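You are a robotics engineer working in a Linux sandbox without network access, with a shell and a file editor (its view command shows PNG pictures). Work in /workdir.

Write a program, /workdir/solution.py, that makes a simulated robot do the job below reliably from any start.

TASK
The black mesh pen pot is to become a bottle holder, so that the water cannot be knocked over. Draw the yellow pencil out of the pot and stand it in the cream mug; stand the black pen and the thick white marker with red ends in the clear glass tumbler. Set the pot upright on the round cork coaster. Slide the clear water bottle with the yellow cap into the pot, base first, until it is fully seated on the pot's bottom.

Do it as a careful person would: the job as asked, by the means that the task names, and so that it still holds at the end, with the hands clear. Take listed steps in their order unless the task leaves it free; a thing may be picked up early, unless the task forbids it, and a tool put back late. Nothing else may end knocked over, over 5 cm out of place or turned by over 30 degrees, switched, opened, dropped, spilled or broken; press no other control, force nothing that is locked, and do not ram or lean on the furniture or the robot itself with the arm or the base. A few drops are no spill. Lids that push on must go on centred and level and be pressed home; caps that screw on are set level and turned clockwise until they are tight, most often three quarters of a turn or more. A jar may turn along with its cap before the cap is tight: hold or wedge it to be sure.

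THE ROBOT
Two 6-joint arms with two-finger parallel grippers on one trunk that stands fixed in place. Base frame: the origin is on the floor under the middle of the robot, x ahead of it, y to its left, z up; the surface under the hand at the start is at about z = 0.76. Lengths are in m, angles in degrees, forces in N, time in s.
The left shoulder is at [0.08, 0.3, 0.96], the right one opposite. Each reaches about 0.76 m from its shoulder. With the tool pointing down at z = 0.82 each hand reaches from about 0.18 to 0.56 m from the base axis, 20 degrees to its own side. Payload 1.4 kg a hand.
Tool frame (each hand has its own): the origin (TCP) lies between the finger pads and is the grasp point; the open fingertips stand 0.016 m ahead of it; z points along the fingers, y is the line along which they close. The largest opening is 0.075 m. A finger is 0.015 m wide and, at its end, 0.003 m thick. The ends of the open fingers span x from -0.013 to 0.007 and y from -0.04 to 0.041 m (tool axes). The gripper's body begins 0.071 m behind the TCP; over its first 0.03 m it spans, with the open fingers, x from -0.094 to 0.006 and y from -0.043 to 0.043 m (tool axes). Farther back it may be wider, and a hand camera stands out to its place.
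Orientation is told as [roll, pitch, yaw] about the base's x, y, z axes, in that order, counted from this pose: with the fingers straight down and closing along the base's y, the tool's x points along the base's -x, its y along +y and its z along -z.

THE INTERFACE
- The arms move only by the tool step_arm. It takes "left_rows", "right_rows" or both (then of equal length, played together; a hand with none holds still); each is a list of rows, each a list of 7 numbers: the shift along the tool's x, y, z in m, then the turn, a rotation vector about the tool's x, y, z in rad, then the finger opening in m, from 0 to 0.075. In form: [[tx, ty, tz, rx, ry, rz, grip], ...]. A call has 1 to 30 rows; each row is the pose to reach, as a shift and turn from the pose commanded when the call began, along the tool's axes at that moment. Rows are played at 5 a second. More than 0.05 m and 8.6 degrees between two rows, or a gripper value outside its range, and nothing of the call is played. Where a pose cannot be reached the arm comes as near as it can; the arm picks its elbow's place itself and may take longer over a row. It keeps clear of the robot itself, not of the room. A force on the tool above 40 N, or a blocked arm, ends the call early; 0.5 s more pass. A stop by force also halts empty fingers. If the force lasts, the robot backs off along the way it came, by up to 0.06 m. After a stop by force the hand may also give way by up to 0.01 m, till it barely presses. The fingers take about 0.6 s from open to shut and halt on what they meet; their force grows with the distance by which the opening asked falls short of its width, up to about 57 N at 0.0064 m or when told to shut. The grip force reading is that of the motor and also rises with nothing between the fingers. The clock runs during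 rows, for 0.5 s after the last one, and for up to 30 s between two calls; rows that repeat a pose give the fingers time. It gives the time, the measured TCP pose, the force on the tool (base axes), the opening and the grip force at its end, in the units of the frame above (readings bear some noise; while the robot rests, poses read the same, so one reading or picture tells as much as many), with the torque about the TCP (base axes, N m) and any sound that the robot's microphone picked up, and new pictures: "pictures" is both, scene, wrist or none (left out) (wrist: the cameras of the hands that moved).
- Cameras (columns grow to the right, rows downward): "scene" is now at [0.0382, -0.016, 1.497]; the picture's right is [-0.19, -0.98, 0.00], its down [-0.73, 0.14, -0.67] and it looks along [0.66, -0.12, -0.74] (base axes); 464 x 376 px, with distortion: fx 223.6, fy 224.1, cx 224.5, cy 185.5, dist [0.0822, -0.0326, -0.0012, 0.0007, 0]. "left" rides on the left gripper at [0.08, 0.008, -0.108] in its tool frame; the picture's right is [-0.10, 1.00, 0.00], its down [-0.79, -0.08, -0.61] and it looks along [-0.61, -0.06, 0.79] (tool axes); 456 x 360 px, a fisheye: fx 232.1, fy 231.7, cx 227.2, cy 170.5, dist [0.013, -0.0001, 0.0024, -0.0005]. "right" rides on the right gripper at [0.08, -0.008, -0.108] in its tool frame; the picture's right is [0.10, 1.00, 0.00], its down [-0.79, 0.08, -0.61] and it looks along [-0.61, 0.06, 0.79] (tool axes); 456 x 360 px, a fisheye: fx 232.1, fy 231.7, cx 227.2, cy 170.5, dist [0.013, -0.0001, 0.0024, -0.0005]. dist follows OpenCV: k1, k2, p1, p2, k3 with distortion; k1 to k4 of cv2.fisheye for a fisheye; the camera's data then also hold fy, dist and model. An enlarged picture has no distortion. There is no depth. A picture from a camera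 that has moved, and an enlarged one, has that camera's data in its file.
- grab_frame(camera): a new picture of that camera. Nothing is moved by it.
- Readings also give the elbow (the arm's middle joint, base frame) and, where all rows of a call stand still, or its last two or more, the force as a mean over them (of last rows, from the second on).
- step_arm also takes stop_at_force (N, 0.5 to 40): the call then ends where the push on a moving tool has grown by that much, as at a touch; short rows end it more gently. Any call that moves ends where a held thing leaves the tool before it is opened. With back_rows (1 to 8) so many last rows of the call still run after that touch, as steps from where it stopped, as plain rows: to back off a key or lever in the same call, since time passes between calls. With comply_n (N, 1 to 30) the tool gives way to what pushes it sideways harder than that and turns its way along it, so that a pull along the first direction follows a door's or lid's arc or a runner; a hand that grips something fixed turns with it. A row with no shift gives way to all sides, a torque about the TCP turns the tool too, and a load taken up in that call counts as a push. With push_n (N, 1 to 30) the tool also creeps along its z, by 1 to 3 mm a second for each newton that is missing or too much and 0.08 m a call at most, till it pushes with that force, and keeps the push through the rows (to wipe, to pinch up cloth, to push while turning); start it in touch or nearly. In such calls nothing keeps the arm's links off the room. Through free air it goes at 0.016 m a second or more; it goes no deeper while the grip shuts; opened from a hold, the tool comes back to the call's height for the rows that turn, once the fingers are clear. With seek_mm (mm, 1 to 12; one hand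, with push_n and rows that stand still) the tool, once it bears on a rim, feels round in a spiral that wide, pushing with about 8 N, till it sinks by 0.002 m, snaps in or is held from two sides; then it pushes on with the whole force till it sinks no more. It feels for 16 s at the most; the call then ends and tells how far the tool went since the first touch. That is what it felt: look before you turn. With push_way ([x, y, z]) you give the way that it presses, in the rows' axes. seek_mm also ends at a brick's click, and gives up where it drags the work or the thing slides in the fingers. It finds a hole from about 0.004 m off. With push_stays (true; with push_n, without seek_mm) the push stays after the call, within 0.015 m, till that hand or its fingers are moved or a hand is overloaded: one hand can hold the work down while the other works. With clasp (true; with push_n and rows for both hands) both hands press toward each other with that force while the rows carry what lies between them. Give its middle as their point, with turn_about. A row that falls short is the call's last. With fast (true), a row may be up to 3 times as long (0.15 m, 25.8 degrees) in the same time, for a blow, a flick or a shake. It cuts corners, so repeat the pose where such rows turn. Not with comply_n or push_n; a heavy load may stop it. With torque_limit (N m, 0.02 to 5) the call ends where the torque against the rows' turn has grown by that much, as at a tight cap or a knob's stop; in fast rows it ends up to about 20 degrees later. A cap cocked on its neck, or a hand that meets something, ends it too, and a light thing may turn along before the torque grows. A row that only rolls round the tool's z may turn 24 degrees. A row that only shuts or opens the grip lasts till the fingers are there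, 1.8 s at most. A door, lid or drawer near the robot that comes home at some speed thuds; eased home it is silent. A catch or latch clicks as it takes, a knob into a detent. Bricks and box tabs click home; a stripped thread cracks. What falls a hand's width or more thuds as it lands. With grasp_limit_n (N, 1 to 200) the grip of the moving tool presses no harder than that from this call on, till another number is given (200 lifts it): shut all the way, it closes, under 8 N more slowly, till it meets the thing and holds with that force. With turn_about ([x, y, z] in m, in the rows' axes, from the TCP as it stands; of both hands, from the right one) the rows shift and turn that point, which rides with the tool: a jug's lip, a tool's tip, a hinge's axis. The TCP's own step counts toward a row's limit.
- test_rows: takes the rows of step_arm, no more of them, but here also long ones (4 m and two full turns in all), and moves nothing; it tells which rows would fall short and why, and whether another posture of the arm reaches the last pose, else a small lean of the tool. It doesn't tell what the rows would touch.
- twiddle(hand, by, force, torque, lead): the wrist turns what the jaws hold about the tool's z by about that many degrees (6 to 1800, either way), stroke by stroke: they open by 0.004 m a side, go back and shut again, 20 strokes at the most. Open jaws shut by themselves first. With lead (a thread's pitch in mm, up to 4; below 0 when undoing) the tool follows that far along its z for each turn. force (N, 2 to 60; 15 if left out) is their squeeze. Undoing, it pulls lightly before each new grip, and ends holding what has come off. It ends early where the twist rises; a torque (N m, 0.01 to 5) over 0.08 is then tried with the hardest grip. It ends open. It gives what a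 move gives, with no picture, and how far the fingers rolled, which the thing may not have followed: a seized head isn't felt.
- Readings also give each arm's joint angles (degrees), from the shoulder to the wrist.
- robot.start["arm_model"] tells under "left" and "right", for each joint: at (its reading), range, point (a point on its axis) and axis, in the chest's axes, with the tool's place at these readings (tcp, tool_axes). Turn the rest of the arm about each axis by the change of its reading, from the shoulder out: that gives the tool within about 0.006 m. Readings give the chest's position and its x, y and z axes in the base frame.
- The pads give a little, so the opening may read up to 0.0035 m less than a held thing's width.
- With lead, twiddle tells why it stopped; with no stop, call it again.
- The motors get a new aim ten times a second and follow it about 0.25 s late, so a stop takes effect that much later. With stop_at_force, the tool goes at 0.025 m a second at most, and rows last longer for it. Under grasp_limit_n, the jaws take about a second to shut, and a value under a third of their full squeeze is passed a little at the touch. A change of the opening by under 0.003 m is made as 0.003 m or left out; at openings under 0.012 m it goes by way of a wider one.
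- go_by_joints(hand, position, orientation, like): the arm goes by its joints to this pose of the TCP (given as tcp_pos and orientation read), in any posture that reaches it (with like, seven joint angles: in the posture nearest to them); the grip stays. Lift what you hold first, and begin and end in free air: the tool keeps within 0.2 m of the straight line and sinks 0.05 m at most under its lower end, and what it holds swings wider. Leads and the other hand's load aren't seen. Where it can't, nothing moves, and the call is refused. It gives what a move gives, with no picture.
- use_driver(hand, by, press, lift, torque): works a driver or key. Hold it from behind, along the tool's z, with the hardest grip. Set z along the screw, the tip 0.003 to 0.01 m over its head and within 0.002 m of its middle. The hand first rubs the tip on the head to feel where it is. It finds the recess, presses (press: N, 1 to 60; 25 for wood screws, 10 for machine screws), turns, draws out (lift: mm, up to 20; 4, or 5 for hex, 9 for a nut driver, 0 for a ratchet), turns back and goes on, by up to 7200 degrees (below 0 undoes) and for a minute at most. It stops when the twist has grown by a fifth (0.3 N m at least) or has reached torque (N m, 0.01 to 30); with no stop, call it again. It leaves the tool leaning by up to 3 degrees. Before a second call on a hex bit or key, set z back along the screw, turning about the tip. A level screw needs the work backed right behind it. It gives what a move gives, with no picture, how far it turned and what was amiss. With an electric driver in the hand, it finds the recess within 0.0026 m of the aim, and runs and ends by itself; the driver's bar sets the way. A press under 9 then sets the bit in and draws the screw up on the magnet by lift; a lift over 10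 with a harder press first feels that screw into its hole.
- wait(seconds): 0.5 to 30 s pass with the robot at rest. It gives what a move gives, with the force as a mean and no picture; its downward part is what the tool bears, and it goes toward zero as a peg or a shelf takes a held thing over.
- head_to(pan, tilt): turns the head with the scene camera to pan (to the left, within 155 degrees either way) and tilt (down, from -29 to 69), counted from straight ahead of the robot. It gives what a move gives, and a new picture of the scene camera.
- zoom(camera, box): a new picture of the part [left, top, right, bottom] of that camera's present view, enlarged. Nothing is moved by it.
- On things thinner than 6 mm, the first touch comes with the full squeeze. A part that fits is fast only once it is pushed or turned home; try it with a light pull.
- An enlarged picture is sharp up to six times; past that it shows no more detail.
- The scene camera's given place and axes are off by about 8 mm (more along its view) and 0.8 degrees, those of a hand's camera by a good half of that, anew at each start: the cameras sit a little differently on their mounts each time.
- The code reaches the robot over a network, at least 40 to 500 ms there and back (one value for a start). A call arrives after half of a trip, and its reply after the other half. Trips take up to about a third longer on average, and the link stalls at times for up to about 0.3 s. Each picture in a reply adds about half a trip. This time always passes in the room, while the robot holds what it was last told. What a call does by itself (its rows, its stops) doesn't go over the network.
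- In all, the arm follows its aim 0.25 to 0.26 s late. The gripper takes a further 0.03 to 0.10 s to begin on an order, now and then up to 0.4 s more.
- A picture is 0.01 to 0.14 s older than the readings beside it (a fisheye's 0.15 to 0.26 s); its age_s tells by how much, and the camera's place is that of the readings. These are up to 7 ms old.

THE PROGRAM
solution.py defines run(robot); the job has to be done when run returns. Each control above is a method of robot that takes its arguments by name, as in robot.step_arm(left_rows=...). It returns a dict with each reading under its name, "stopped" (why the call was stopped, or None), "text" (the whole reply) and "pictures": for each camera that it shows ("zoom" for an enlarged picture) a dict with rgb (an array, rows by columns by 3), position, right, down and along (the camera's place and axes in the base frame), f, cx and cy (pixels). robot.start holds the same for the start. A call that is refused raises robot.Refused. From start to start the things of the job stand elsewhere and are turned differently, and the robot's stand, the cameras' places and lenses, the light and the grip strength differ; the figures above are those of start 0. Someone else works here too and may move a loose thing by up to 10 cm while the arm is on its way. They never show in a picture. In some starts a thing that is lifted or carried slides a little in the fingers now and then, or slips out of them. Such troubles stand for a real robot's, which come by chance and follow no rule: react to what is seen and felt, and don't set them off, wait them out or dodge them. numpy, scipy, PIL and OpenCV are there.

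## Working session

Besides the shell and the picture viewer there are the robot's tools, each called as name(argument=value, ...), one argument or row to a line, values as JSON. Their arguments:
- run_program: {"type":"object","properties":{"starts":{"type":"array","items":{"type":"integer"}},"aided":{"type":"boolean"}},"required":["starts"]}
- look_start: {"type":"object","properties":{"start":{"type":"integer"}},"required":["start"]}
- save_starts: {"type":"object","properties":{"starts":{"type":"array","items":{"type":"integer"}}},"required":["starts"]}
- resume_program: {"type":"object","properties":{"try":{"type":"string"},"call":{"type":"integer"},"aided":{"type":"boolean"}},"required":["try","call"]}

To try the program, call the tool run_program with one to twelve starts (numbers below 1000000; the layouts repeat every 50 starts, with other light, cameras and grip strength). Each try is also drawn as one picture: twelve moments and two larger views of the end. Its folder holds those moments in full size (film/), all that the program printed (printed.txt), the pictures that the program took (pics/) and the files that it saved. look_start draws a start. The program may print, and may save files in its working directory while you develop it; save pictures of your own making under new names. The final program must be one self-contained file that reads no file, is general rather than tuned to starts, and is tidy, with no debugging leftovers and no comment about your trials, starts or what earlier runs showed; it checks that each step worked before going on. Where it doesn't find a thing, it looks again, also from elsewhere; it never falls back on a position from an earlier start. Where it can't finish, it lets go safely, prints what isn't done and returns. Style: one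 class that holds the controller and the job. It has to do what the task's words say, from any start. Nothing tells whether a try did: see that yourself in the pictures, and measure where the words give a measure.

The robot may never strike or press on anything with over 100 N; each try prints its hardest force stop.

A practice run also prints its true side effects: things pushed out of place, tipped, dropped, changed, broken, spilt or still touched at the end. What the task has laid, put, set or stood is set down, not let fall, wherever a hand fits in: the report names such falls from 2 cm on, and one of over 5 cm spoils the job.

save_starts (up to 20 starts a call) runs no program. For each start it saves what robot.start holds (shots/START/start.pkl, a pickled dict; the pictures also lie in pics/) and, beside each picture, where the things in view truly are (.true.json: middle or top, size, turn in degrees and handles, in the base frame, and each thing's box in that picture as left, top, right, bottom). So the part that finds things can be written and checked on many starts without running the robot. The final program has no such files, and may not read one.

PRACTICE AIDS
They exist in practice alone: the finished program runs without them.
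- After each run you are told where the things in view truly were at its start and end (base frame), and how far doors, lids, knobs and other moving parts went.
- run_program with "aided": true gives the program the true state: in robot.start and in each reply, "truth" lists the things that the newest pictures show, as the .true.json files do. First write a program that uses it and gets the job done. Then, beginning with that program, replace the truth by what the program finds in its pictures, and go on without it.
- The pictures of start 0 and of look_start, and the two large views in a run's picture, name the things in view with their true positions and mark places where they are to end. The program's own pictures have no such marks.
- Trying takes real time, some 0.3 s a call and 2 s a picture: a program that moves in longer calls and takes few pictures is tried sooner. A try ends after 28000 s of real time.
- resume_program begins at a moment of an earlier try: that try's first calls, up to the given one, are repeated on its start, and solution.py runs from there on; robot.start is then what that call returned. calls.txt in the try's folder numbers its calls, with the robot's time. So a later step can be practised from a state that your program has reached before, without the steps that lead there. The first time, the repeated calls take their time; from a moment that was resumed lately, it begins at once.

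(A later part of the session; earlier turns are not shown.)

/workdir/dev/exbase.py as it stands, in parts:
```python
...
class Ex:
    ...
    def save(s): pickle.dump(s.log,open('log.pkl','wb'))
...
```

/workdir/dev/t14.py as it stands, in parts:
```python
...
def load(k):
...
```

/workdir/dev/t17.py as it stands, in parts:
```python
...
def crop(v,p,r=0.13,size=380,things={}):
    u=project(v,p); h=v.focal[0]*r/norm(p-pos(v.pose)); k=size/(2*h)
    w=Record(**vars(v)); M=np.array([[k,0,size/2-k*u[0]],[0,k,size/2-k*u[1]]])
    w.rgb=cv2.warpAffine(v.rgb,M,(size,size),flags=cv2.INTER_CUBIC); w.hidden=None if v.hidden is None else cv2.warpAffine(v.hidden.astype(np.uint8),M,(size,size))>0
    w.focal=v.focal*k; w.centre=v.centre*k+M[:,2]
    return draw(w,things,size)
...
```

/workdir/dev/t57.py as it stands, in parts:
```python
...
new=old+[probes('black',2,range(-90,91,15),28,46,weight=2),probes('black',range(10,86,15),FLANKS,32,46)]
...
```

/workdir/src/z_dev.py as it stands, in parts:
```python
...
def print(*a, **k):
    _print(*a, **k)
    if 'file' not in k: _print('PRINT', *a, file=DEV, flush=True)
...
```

View /workdir/view/a.png

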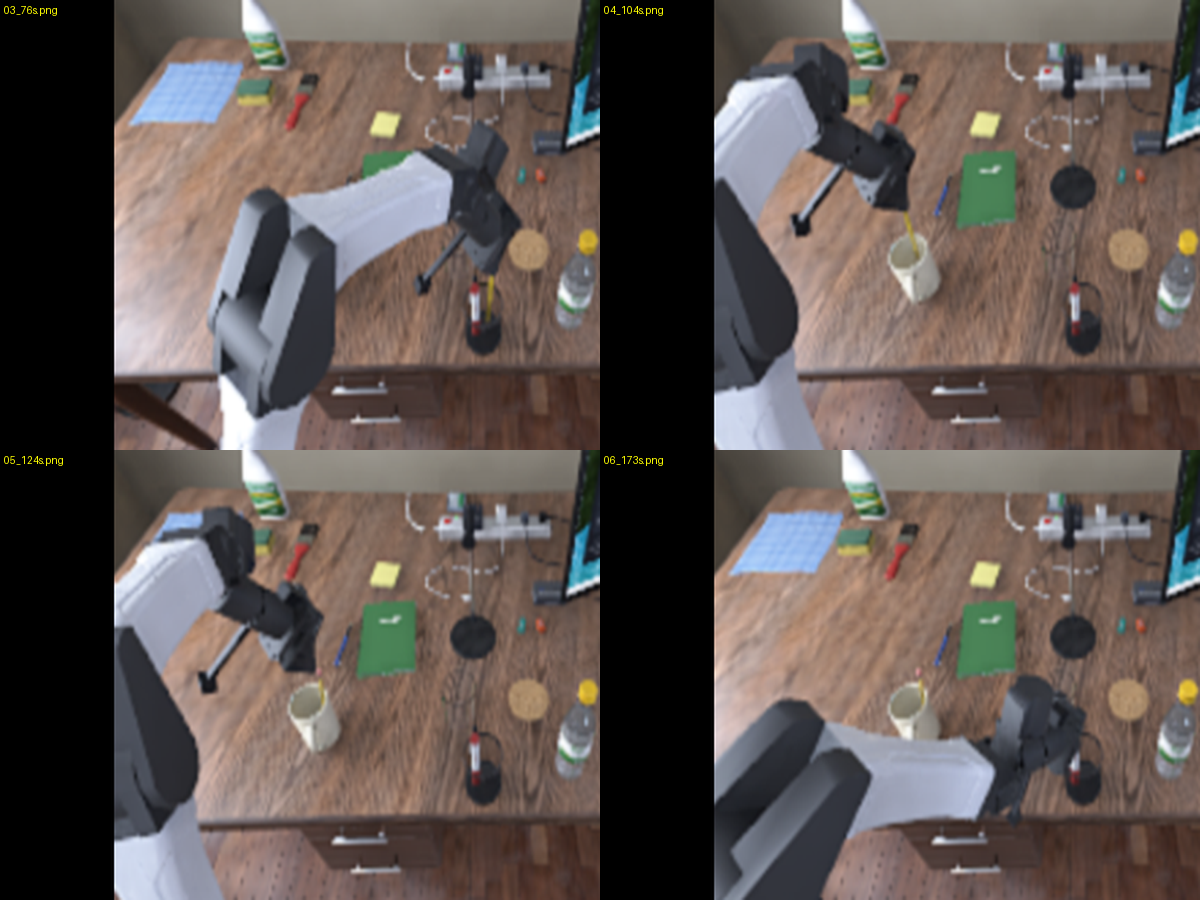

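View /workdir/view/b.png

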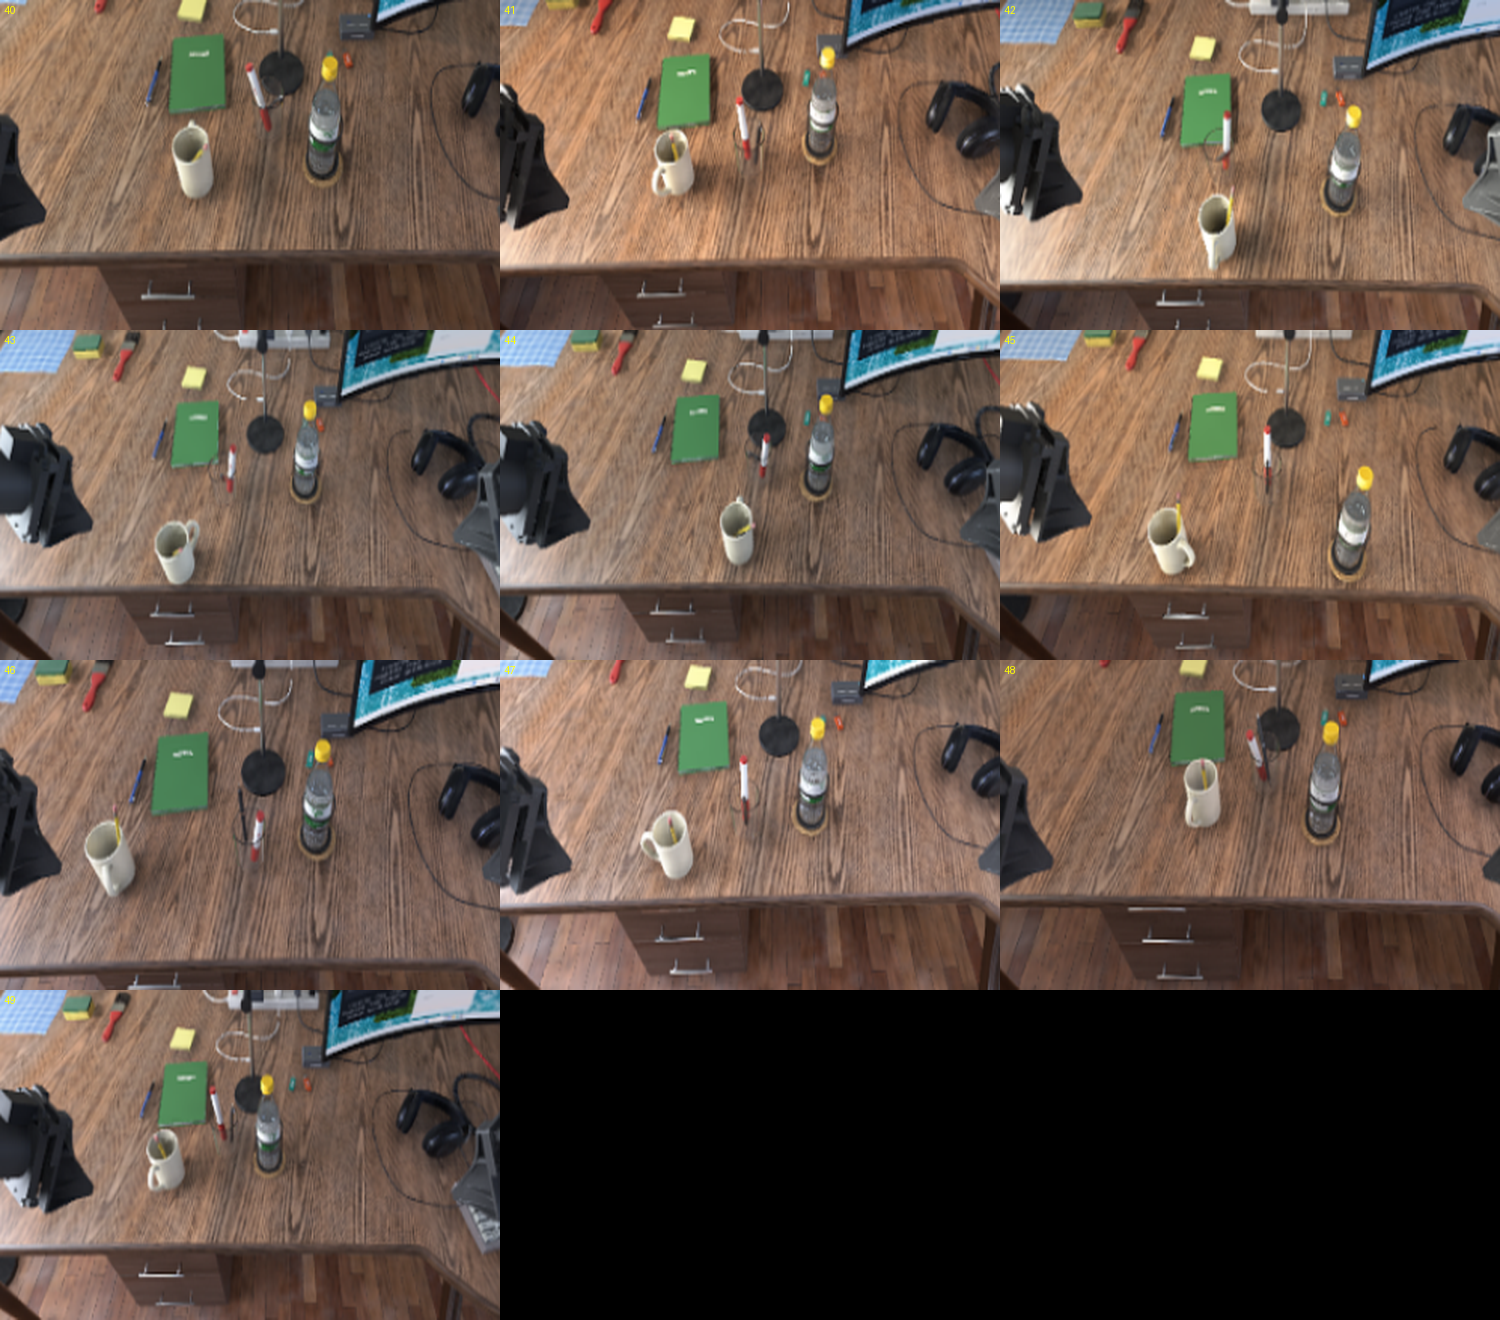

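```bash
cd /workdir && ls runs/041_start46/pics | grep png | head -90 | tr '\n' ' '; echo; sed -n 1,100p runs/041_start46/calls.txt | cut -c1-110
```

```text
000_left.png 000_right.png 000_scene.png 005_left.png 007_right.png 010_left.png 012_right.png 015_left.png 017_right.png 020_left.png 022_right.png 023_scene.png 024_zoom.png 025_zoom.png 026_zoom.png 027_zoom.png 028_zoom.png 029_zoom.png 033_zoom.png 034_zoom.png 035_zoom.png 036_zoom.png 037_zoom.png 038_zoom.png 039_left.png 041_zoom.png 042_right.png 043_zoom.png 049_left.png 050_zoom.png 051_right.png 052_zoom.png 053_zoom.png 061_left.png 062_zoom.png 063_right.png 064_zoom.png 065_zoom.png 072_left.png 073_zoom.png 074_right.png 075_zoom.png 076_zoom.png 091_left.png 092_zoom.png 093_right.png 094_zoom.png 095_zoom.png 106_zoom.png 107_zoom.png 108_zoom.png 109_zoom.png 110_zoom.png 111_zoom.png 112_left.png 114_zoom.png 115_right.png 116_zoom.png 121_left.png 122_zoom.png 123_right.png 124_zoom.png 125_zoom.png 128_left.png 129_zoom.png 130_right.png 131_zoom.png 132_zoom.png 138_left.png 139_zoom.png 140_right.png 141_zoom.png 142_zoom.png 148_left.png 149_zoom.png 150_right.png 151_zoom.png 152_zoom.png 163_left.png 164_zoom.png 166_right.png 167_zoom.png 168_zoom.png 178_zoom.png 179_zoom.png 180_zoom.png 181_zoom.png 182_zoom.png 183_zoom.png 184_left.png 
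1 3.4 s step_arm
2 6.8 s step_arm
3 8.2 s step_arm
4 8.3 s grab_frame
5 9.8 s step_arm
6 10.2 s grab_frame
7 12.7 s step_arm
8 12.8 s grab_frame
9 15.3 s step_arm
10 15.4 s grab_frame
11 17.9 s step_arm
12 18.0 s grab_frame
13 20.5 s step_arm
14 20.6 s grab_frame
15 23.6 s step_arm
16 23.8 s grab_frame
17 26.9 s step_arm
18 27.0 s grab_frame
19 28.3 s head_to
20 28.5 s zoom
21 28.7 s zoom
22 28.9 s zoom
23 29.1 s zoom
24 29.3 s zoom
25 29.5 s zoom
26 37.5 s step_arm
27 40.6 s step_arm
28 40.7 s zoom
29 40.9 s zoom
30 41.1 s zoom
31 41.2 s zoom
32 41.4 s zoom
33 41.6 s zoom
34 46.0 s grab_frame
35 46.5 s zoom
36 46.7 s grab_frame
37 47.2 s zoom
38 56.5 s step_arm
39 59.4 s step_arm
40 63.6 s step_arm
41 63.8 s grab_frame
42 64.4 s zoom
43 64.5 s grab_frame
44 65.1 s zoom
45 65.3 s zoom
46 69.1 s step_arm
47 72.2 s step_arm
48 73.4 s step_arm
49 75.6 s step_arm
50 78.0 s step_arm
51 78.1 s grab_frame
52 78.7 s zoom
53 78.9 s grab_frame
54 79.1 s zoom
55 79.3 s zoom
56 82.8 s step_arm
57 84.5 s step_arm
58 91.7 s step_arm
59 92.5 s step_arm
60 92.6 s grab_frame
61 93.2 s zoom
62 93.4 s grab_frame
63 94.0 s zoom
64 94.1 s zoom
65 96.0 s step_arm
66 97.7 s step_arm
67 98.9 s step_arm
68 100.5 s step_arm
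69 102.2 s step_arm
70 103.8 s step_arm
71 105.4 s step_arm
72 107.0 s step_arm
73 109.0 s step_arm
74 111.0 s step_arm
75 112.4 s step_arm
76 112.6 s grab_frame
77 113.2 s zoom
78 113.4 s grab_frame
79 113.5 s zoom
80 113.7 s zoom
81 115.6 s step_arm
82 117.6 s step_arm
83 118.8 s step_arm
84 119.6 s step_arm
85 121.0 s step_arm
86 123.9 s step_arm
87 127.1 s step_arm
88 128.8 s step_arm
89 128.9 s zoom
90 129.1 s zoom
91 129.2 s zoom
92 129.4 s zoom
93 129.6 s zoom
94 129.8 s zoom
95 133.4 s grab_frame
96 133.9 s zoom
97 134.1 s grab_frame
98 134.6 s zoom
99 151.9 s step_arm
100 153.2 s step_arm
```

```bash
cd /workdir && python3 - <<'E'
from PIL import Image, ImageDraw
n=['039_left','042_right','049_left','051_right','061_left','063_right','072_left','074_right','091_left']
out=Image.new('RGB',(456*3,360*3))
for i,k in enumerate(n):
    im=Image.open(f'runs/041_start46/pics/{k}.png').convert('RGB')
    ImageDraw.Draw(im).text((4,4),k,fill=(255,255,0))
    out.paste(im,((i%3)*456,(i//3)*360))
out.save('view/a.png')
E
```

```text
(no output)
```

View /workdir/view/a.png

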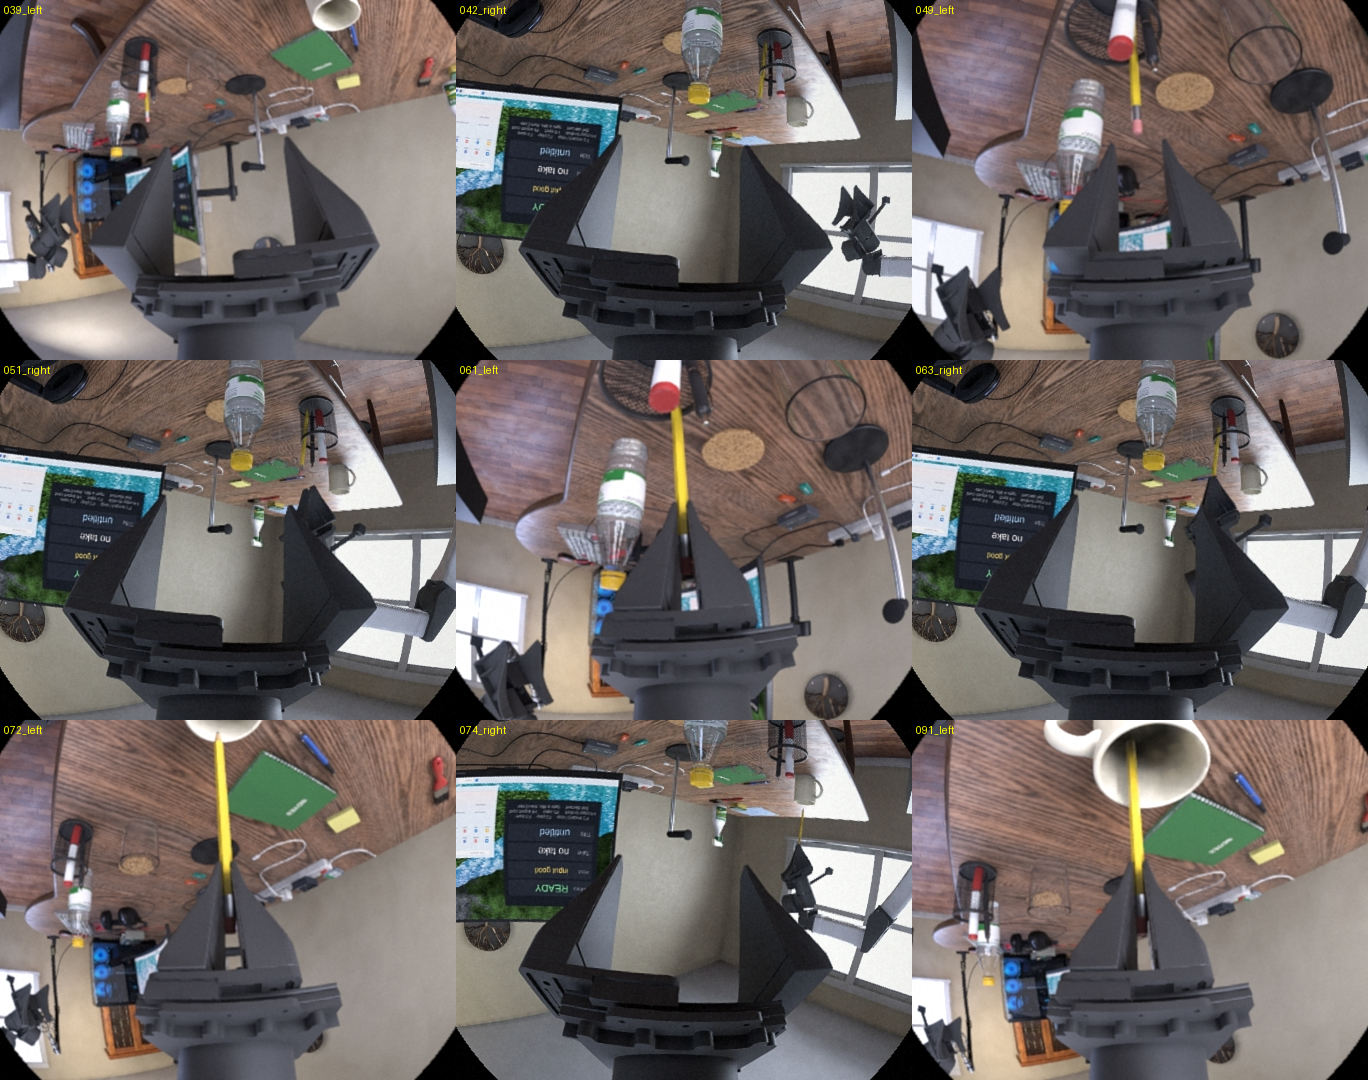

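```bash
cd /workdir && python3 - <<'E'
from PIL import Image, ImageDraw
n=['pics/000_scene','pics/000_left','pics/005_left','pics/010_left','pics/015_left','pics/020_left','film/00_0s','film/01_24s','pics/023_scene']
out=Image.new('RGB',(456*3,360*3))
for i,k in enumerate(n):
    im=Image.open(f'runs/041_start46/{k}.png').convert('RGB')
    if k.startswith('film'): im=im.crop((73,0,567,400))
    im=im.resize((456,360),Image.LANCZOS)
    ImageDraw.Draw(im).text((4,4),k,fill=(255,255,0))
    out.paste(im,((i%3)*456,(i//3)*360))
out.save('view/a.png')
E
python3 - <<'E'
import json,cv2,numpy as np
for k in ['000_scene','023_scene','000_left','005_left','010_left','015_left','020_left','039_left']:
    try: c=json.load(open(f'/workdir/runs/041_start46/pics/{k}.json'))
    except Exception as e: print(k,e); continue
    R=np.array([c['right'],c['down'],c['along']]); p=np.array(c['position'])
    out=[]
    for m in ((.473,.327,.807),(.501,.386,.807)):
        q=R@(np.array(m)-p)
        if 'scene' in k: u=q[:2]/q[2]; r2=u@u; u=u*(1+c['dist'][0]*r2+c['dist'][1]*r2*r2)
        else:
            r=np.hypot(*q[:2]); u=q[:2]/r*np.arctan2(r,q[2])
        out.append(np.round(u*c['f']+[c['cx'],c['cy']]))
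    print(k,'old',out[0],'new',out[1], 'cam',np.round(p,2))
E
```

```text
000_scene old [178. 175.] new [167. 167.] cam [0.03 0.02 1.49]
023_scene old [136. 206.] new [122. 200.] cam [0.04 0.   1.49]
000_left old [261. 177.] new [311. 192.] cam [0.32 0.31 0.99]
005_left old [230.  62.] new [267.  74.] cam [0.29 0.33 1.14]
010_left old [354. -35.] new [383. -16.] cam [0.29 0.16 1.1 ]
015_left old [ 227. -162.] new [ 302. -157.] cam [0.43 0.33 1.08]
020_left old [201.  66.] new [233.  75.] cam [0.18 0.36 1.13]
039_left old [282.  -6.] new [322. -11.] cam [0.22 0.41 1.11]
```

View /workdir/view/a.png

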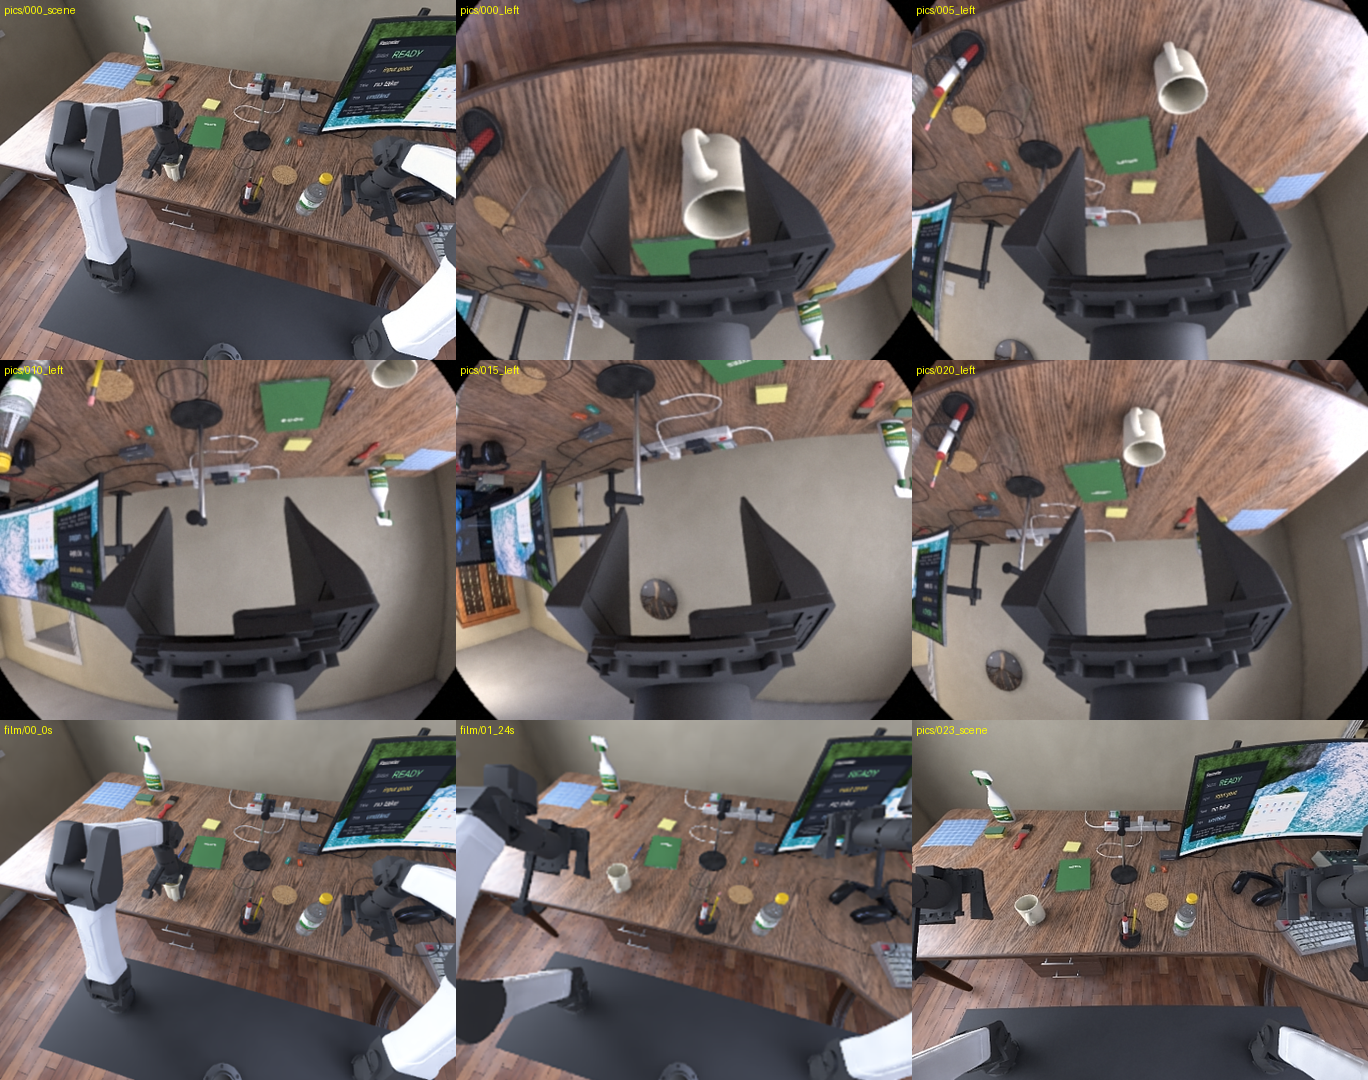

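```bash
cd /workdir && grep -n "def calibrate" -A32 solution.py; grep -n "def run" -A30 solution.py | head -80; cmp solution.py dev/final_v1.py && echo same
```

```text
1100:    def calibrate(self):
1101-        """Shows both hand cameras the table from some poses, and works out where cameras and tools truly are."""
1102-        shots = {hand: [] for hand in SIDES}
1103-        for hand, side in SIDES.items():
1104-            back = shifted(self.tool(hand), [-0.02, 0, 0])
1105-            self.follow(hand, [back, pose([min(pos(back)[0], 0.44), 0.3 * side, 1.02], aim(0, 75))], 0.02)
1106-        for x, y, z, azimuth, dip in CALIBRATION_POSES:
1107-            for hand, side in SIDES.items():
1108-                self.follow(hand, [pose([x, y * side, z], aim(azimuth * side, dip))], 0.035)
1109-                view = make_view(self.robot.grab_frame(camera=hand)['pictures'][hand])
1110-                shots[hand].append((view, self.arms[hand].reading, self.arms[hand].joints))
1111-        reply = self.robot.head_to(pan=0, tilt=52)
1112-        self.scene = make_view(reply['pictures']['scene'])
1113-        self.desk = make_desk(self.scene_mosaic())
1114-        for hand, arm in self.arms.items():
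1115-            views = [make_view(self.robot.start['pictures'][hand])] + [shot[0] for shot in shots[hand]]
1116-            arm.mount = fit_mount(views, np.linalg.inv(shots[hand][0][1]) @ views[1].pose)
1117-        for index in np.roll(range(len(CALIBRATION_POSES)), 1):
1118-            for hand, arm in self.arms.items():
1119-                view, arm.reading, arm.joints = shots[hand][index]
1120-                self.learn(hand, view, 36 if arm.learnt_at is None else 16)
1121-        self.take_readings(reply)
1122-        if any(arm.learnt_at is None for arm in self.arms.values()):
1123-            raise RuntimeError("a hand's camera could not be matched to the table")
1124-        self.doubt[:6], self.doubt[:, :6] = 0, 0
1125-        self.calibrated = True
1126-
1127-    def close_up(self, camera, point, radius):
1128-        """An enlarged view of the room round a point, or None if the camera does not face it."""
1129-        if camera == 'scene':
1130-            given, true = self.scene.pose, self.desk.view.pose
1131-            whole = Record(**{**vars(self.scene), 'pose': true})
1132-        else:
1549:    def run(self):
1550-        for _ in range(MOST_ROUNDS):
1551-            if self.attempt(self.advance) and not self.undone():
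1552-                print('The job is done.')
1553-                return
1554-        if self.calibrated:
1555-            any(self.attempt(self.free_hands) for _ in range(3))
1556-            self.attempt(self.take_stock)
1557-        for step in self.undone():
1558-            for name, holder in step.items():
1559-                print(f'Not done: the {name} is not in its place at the {holder}.')
1560-
1561-
1562:def run(robot):
1563-    BottleHolderJob(robot).run()
same
```

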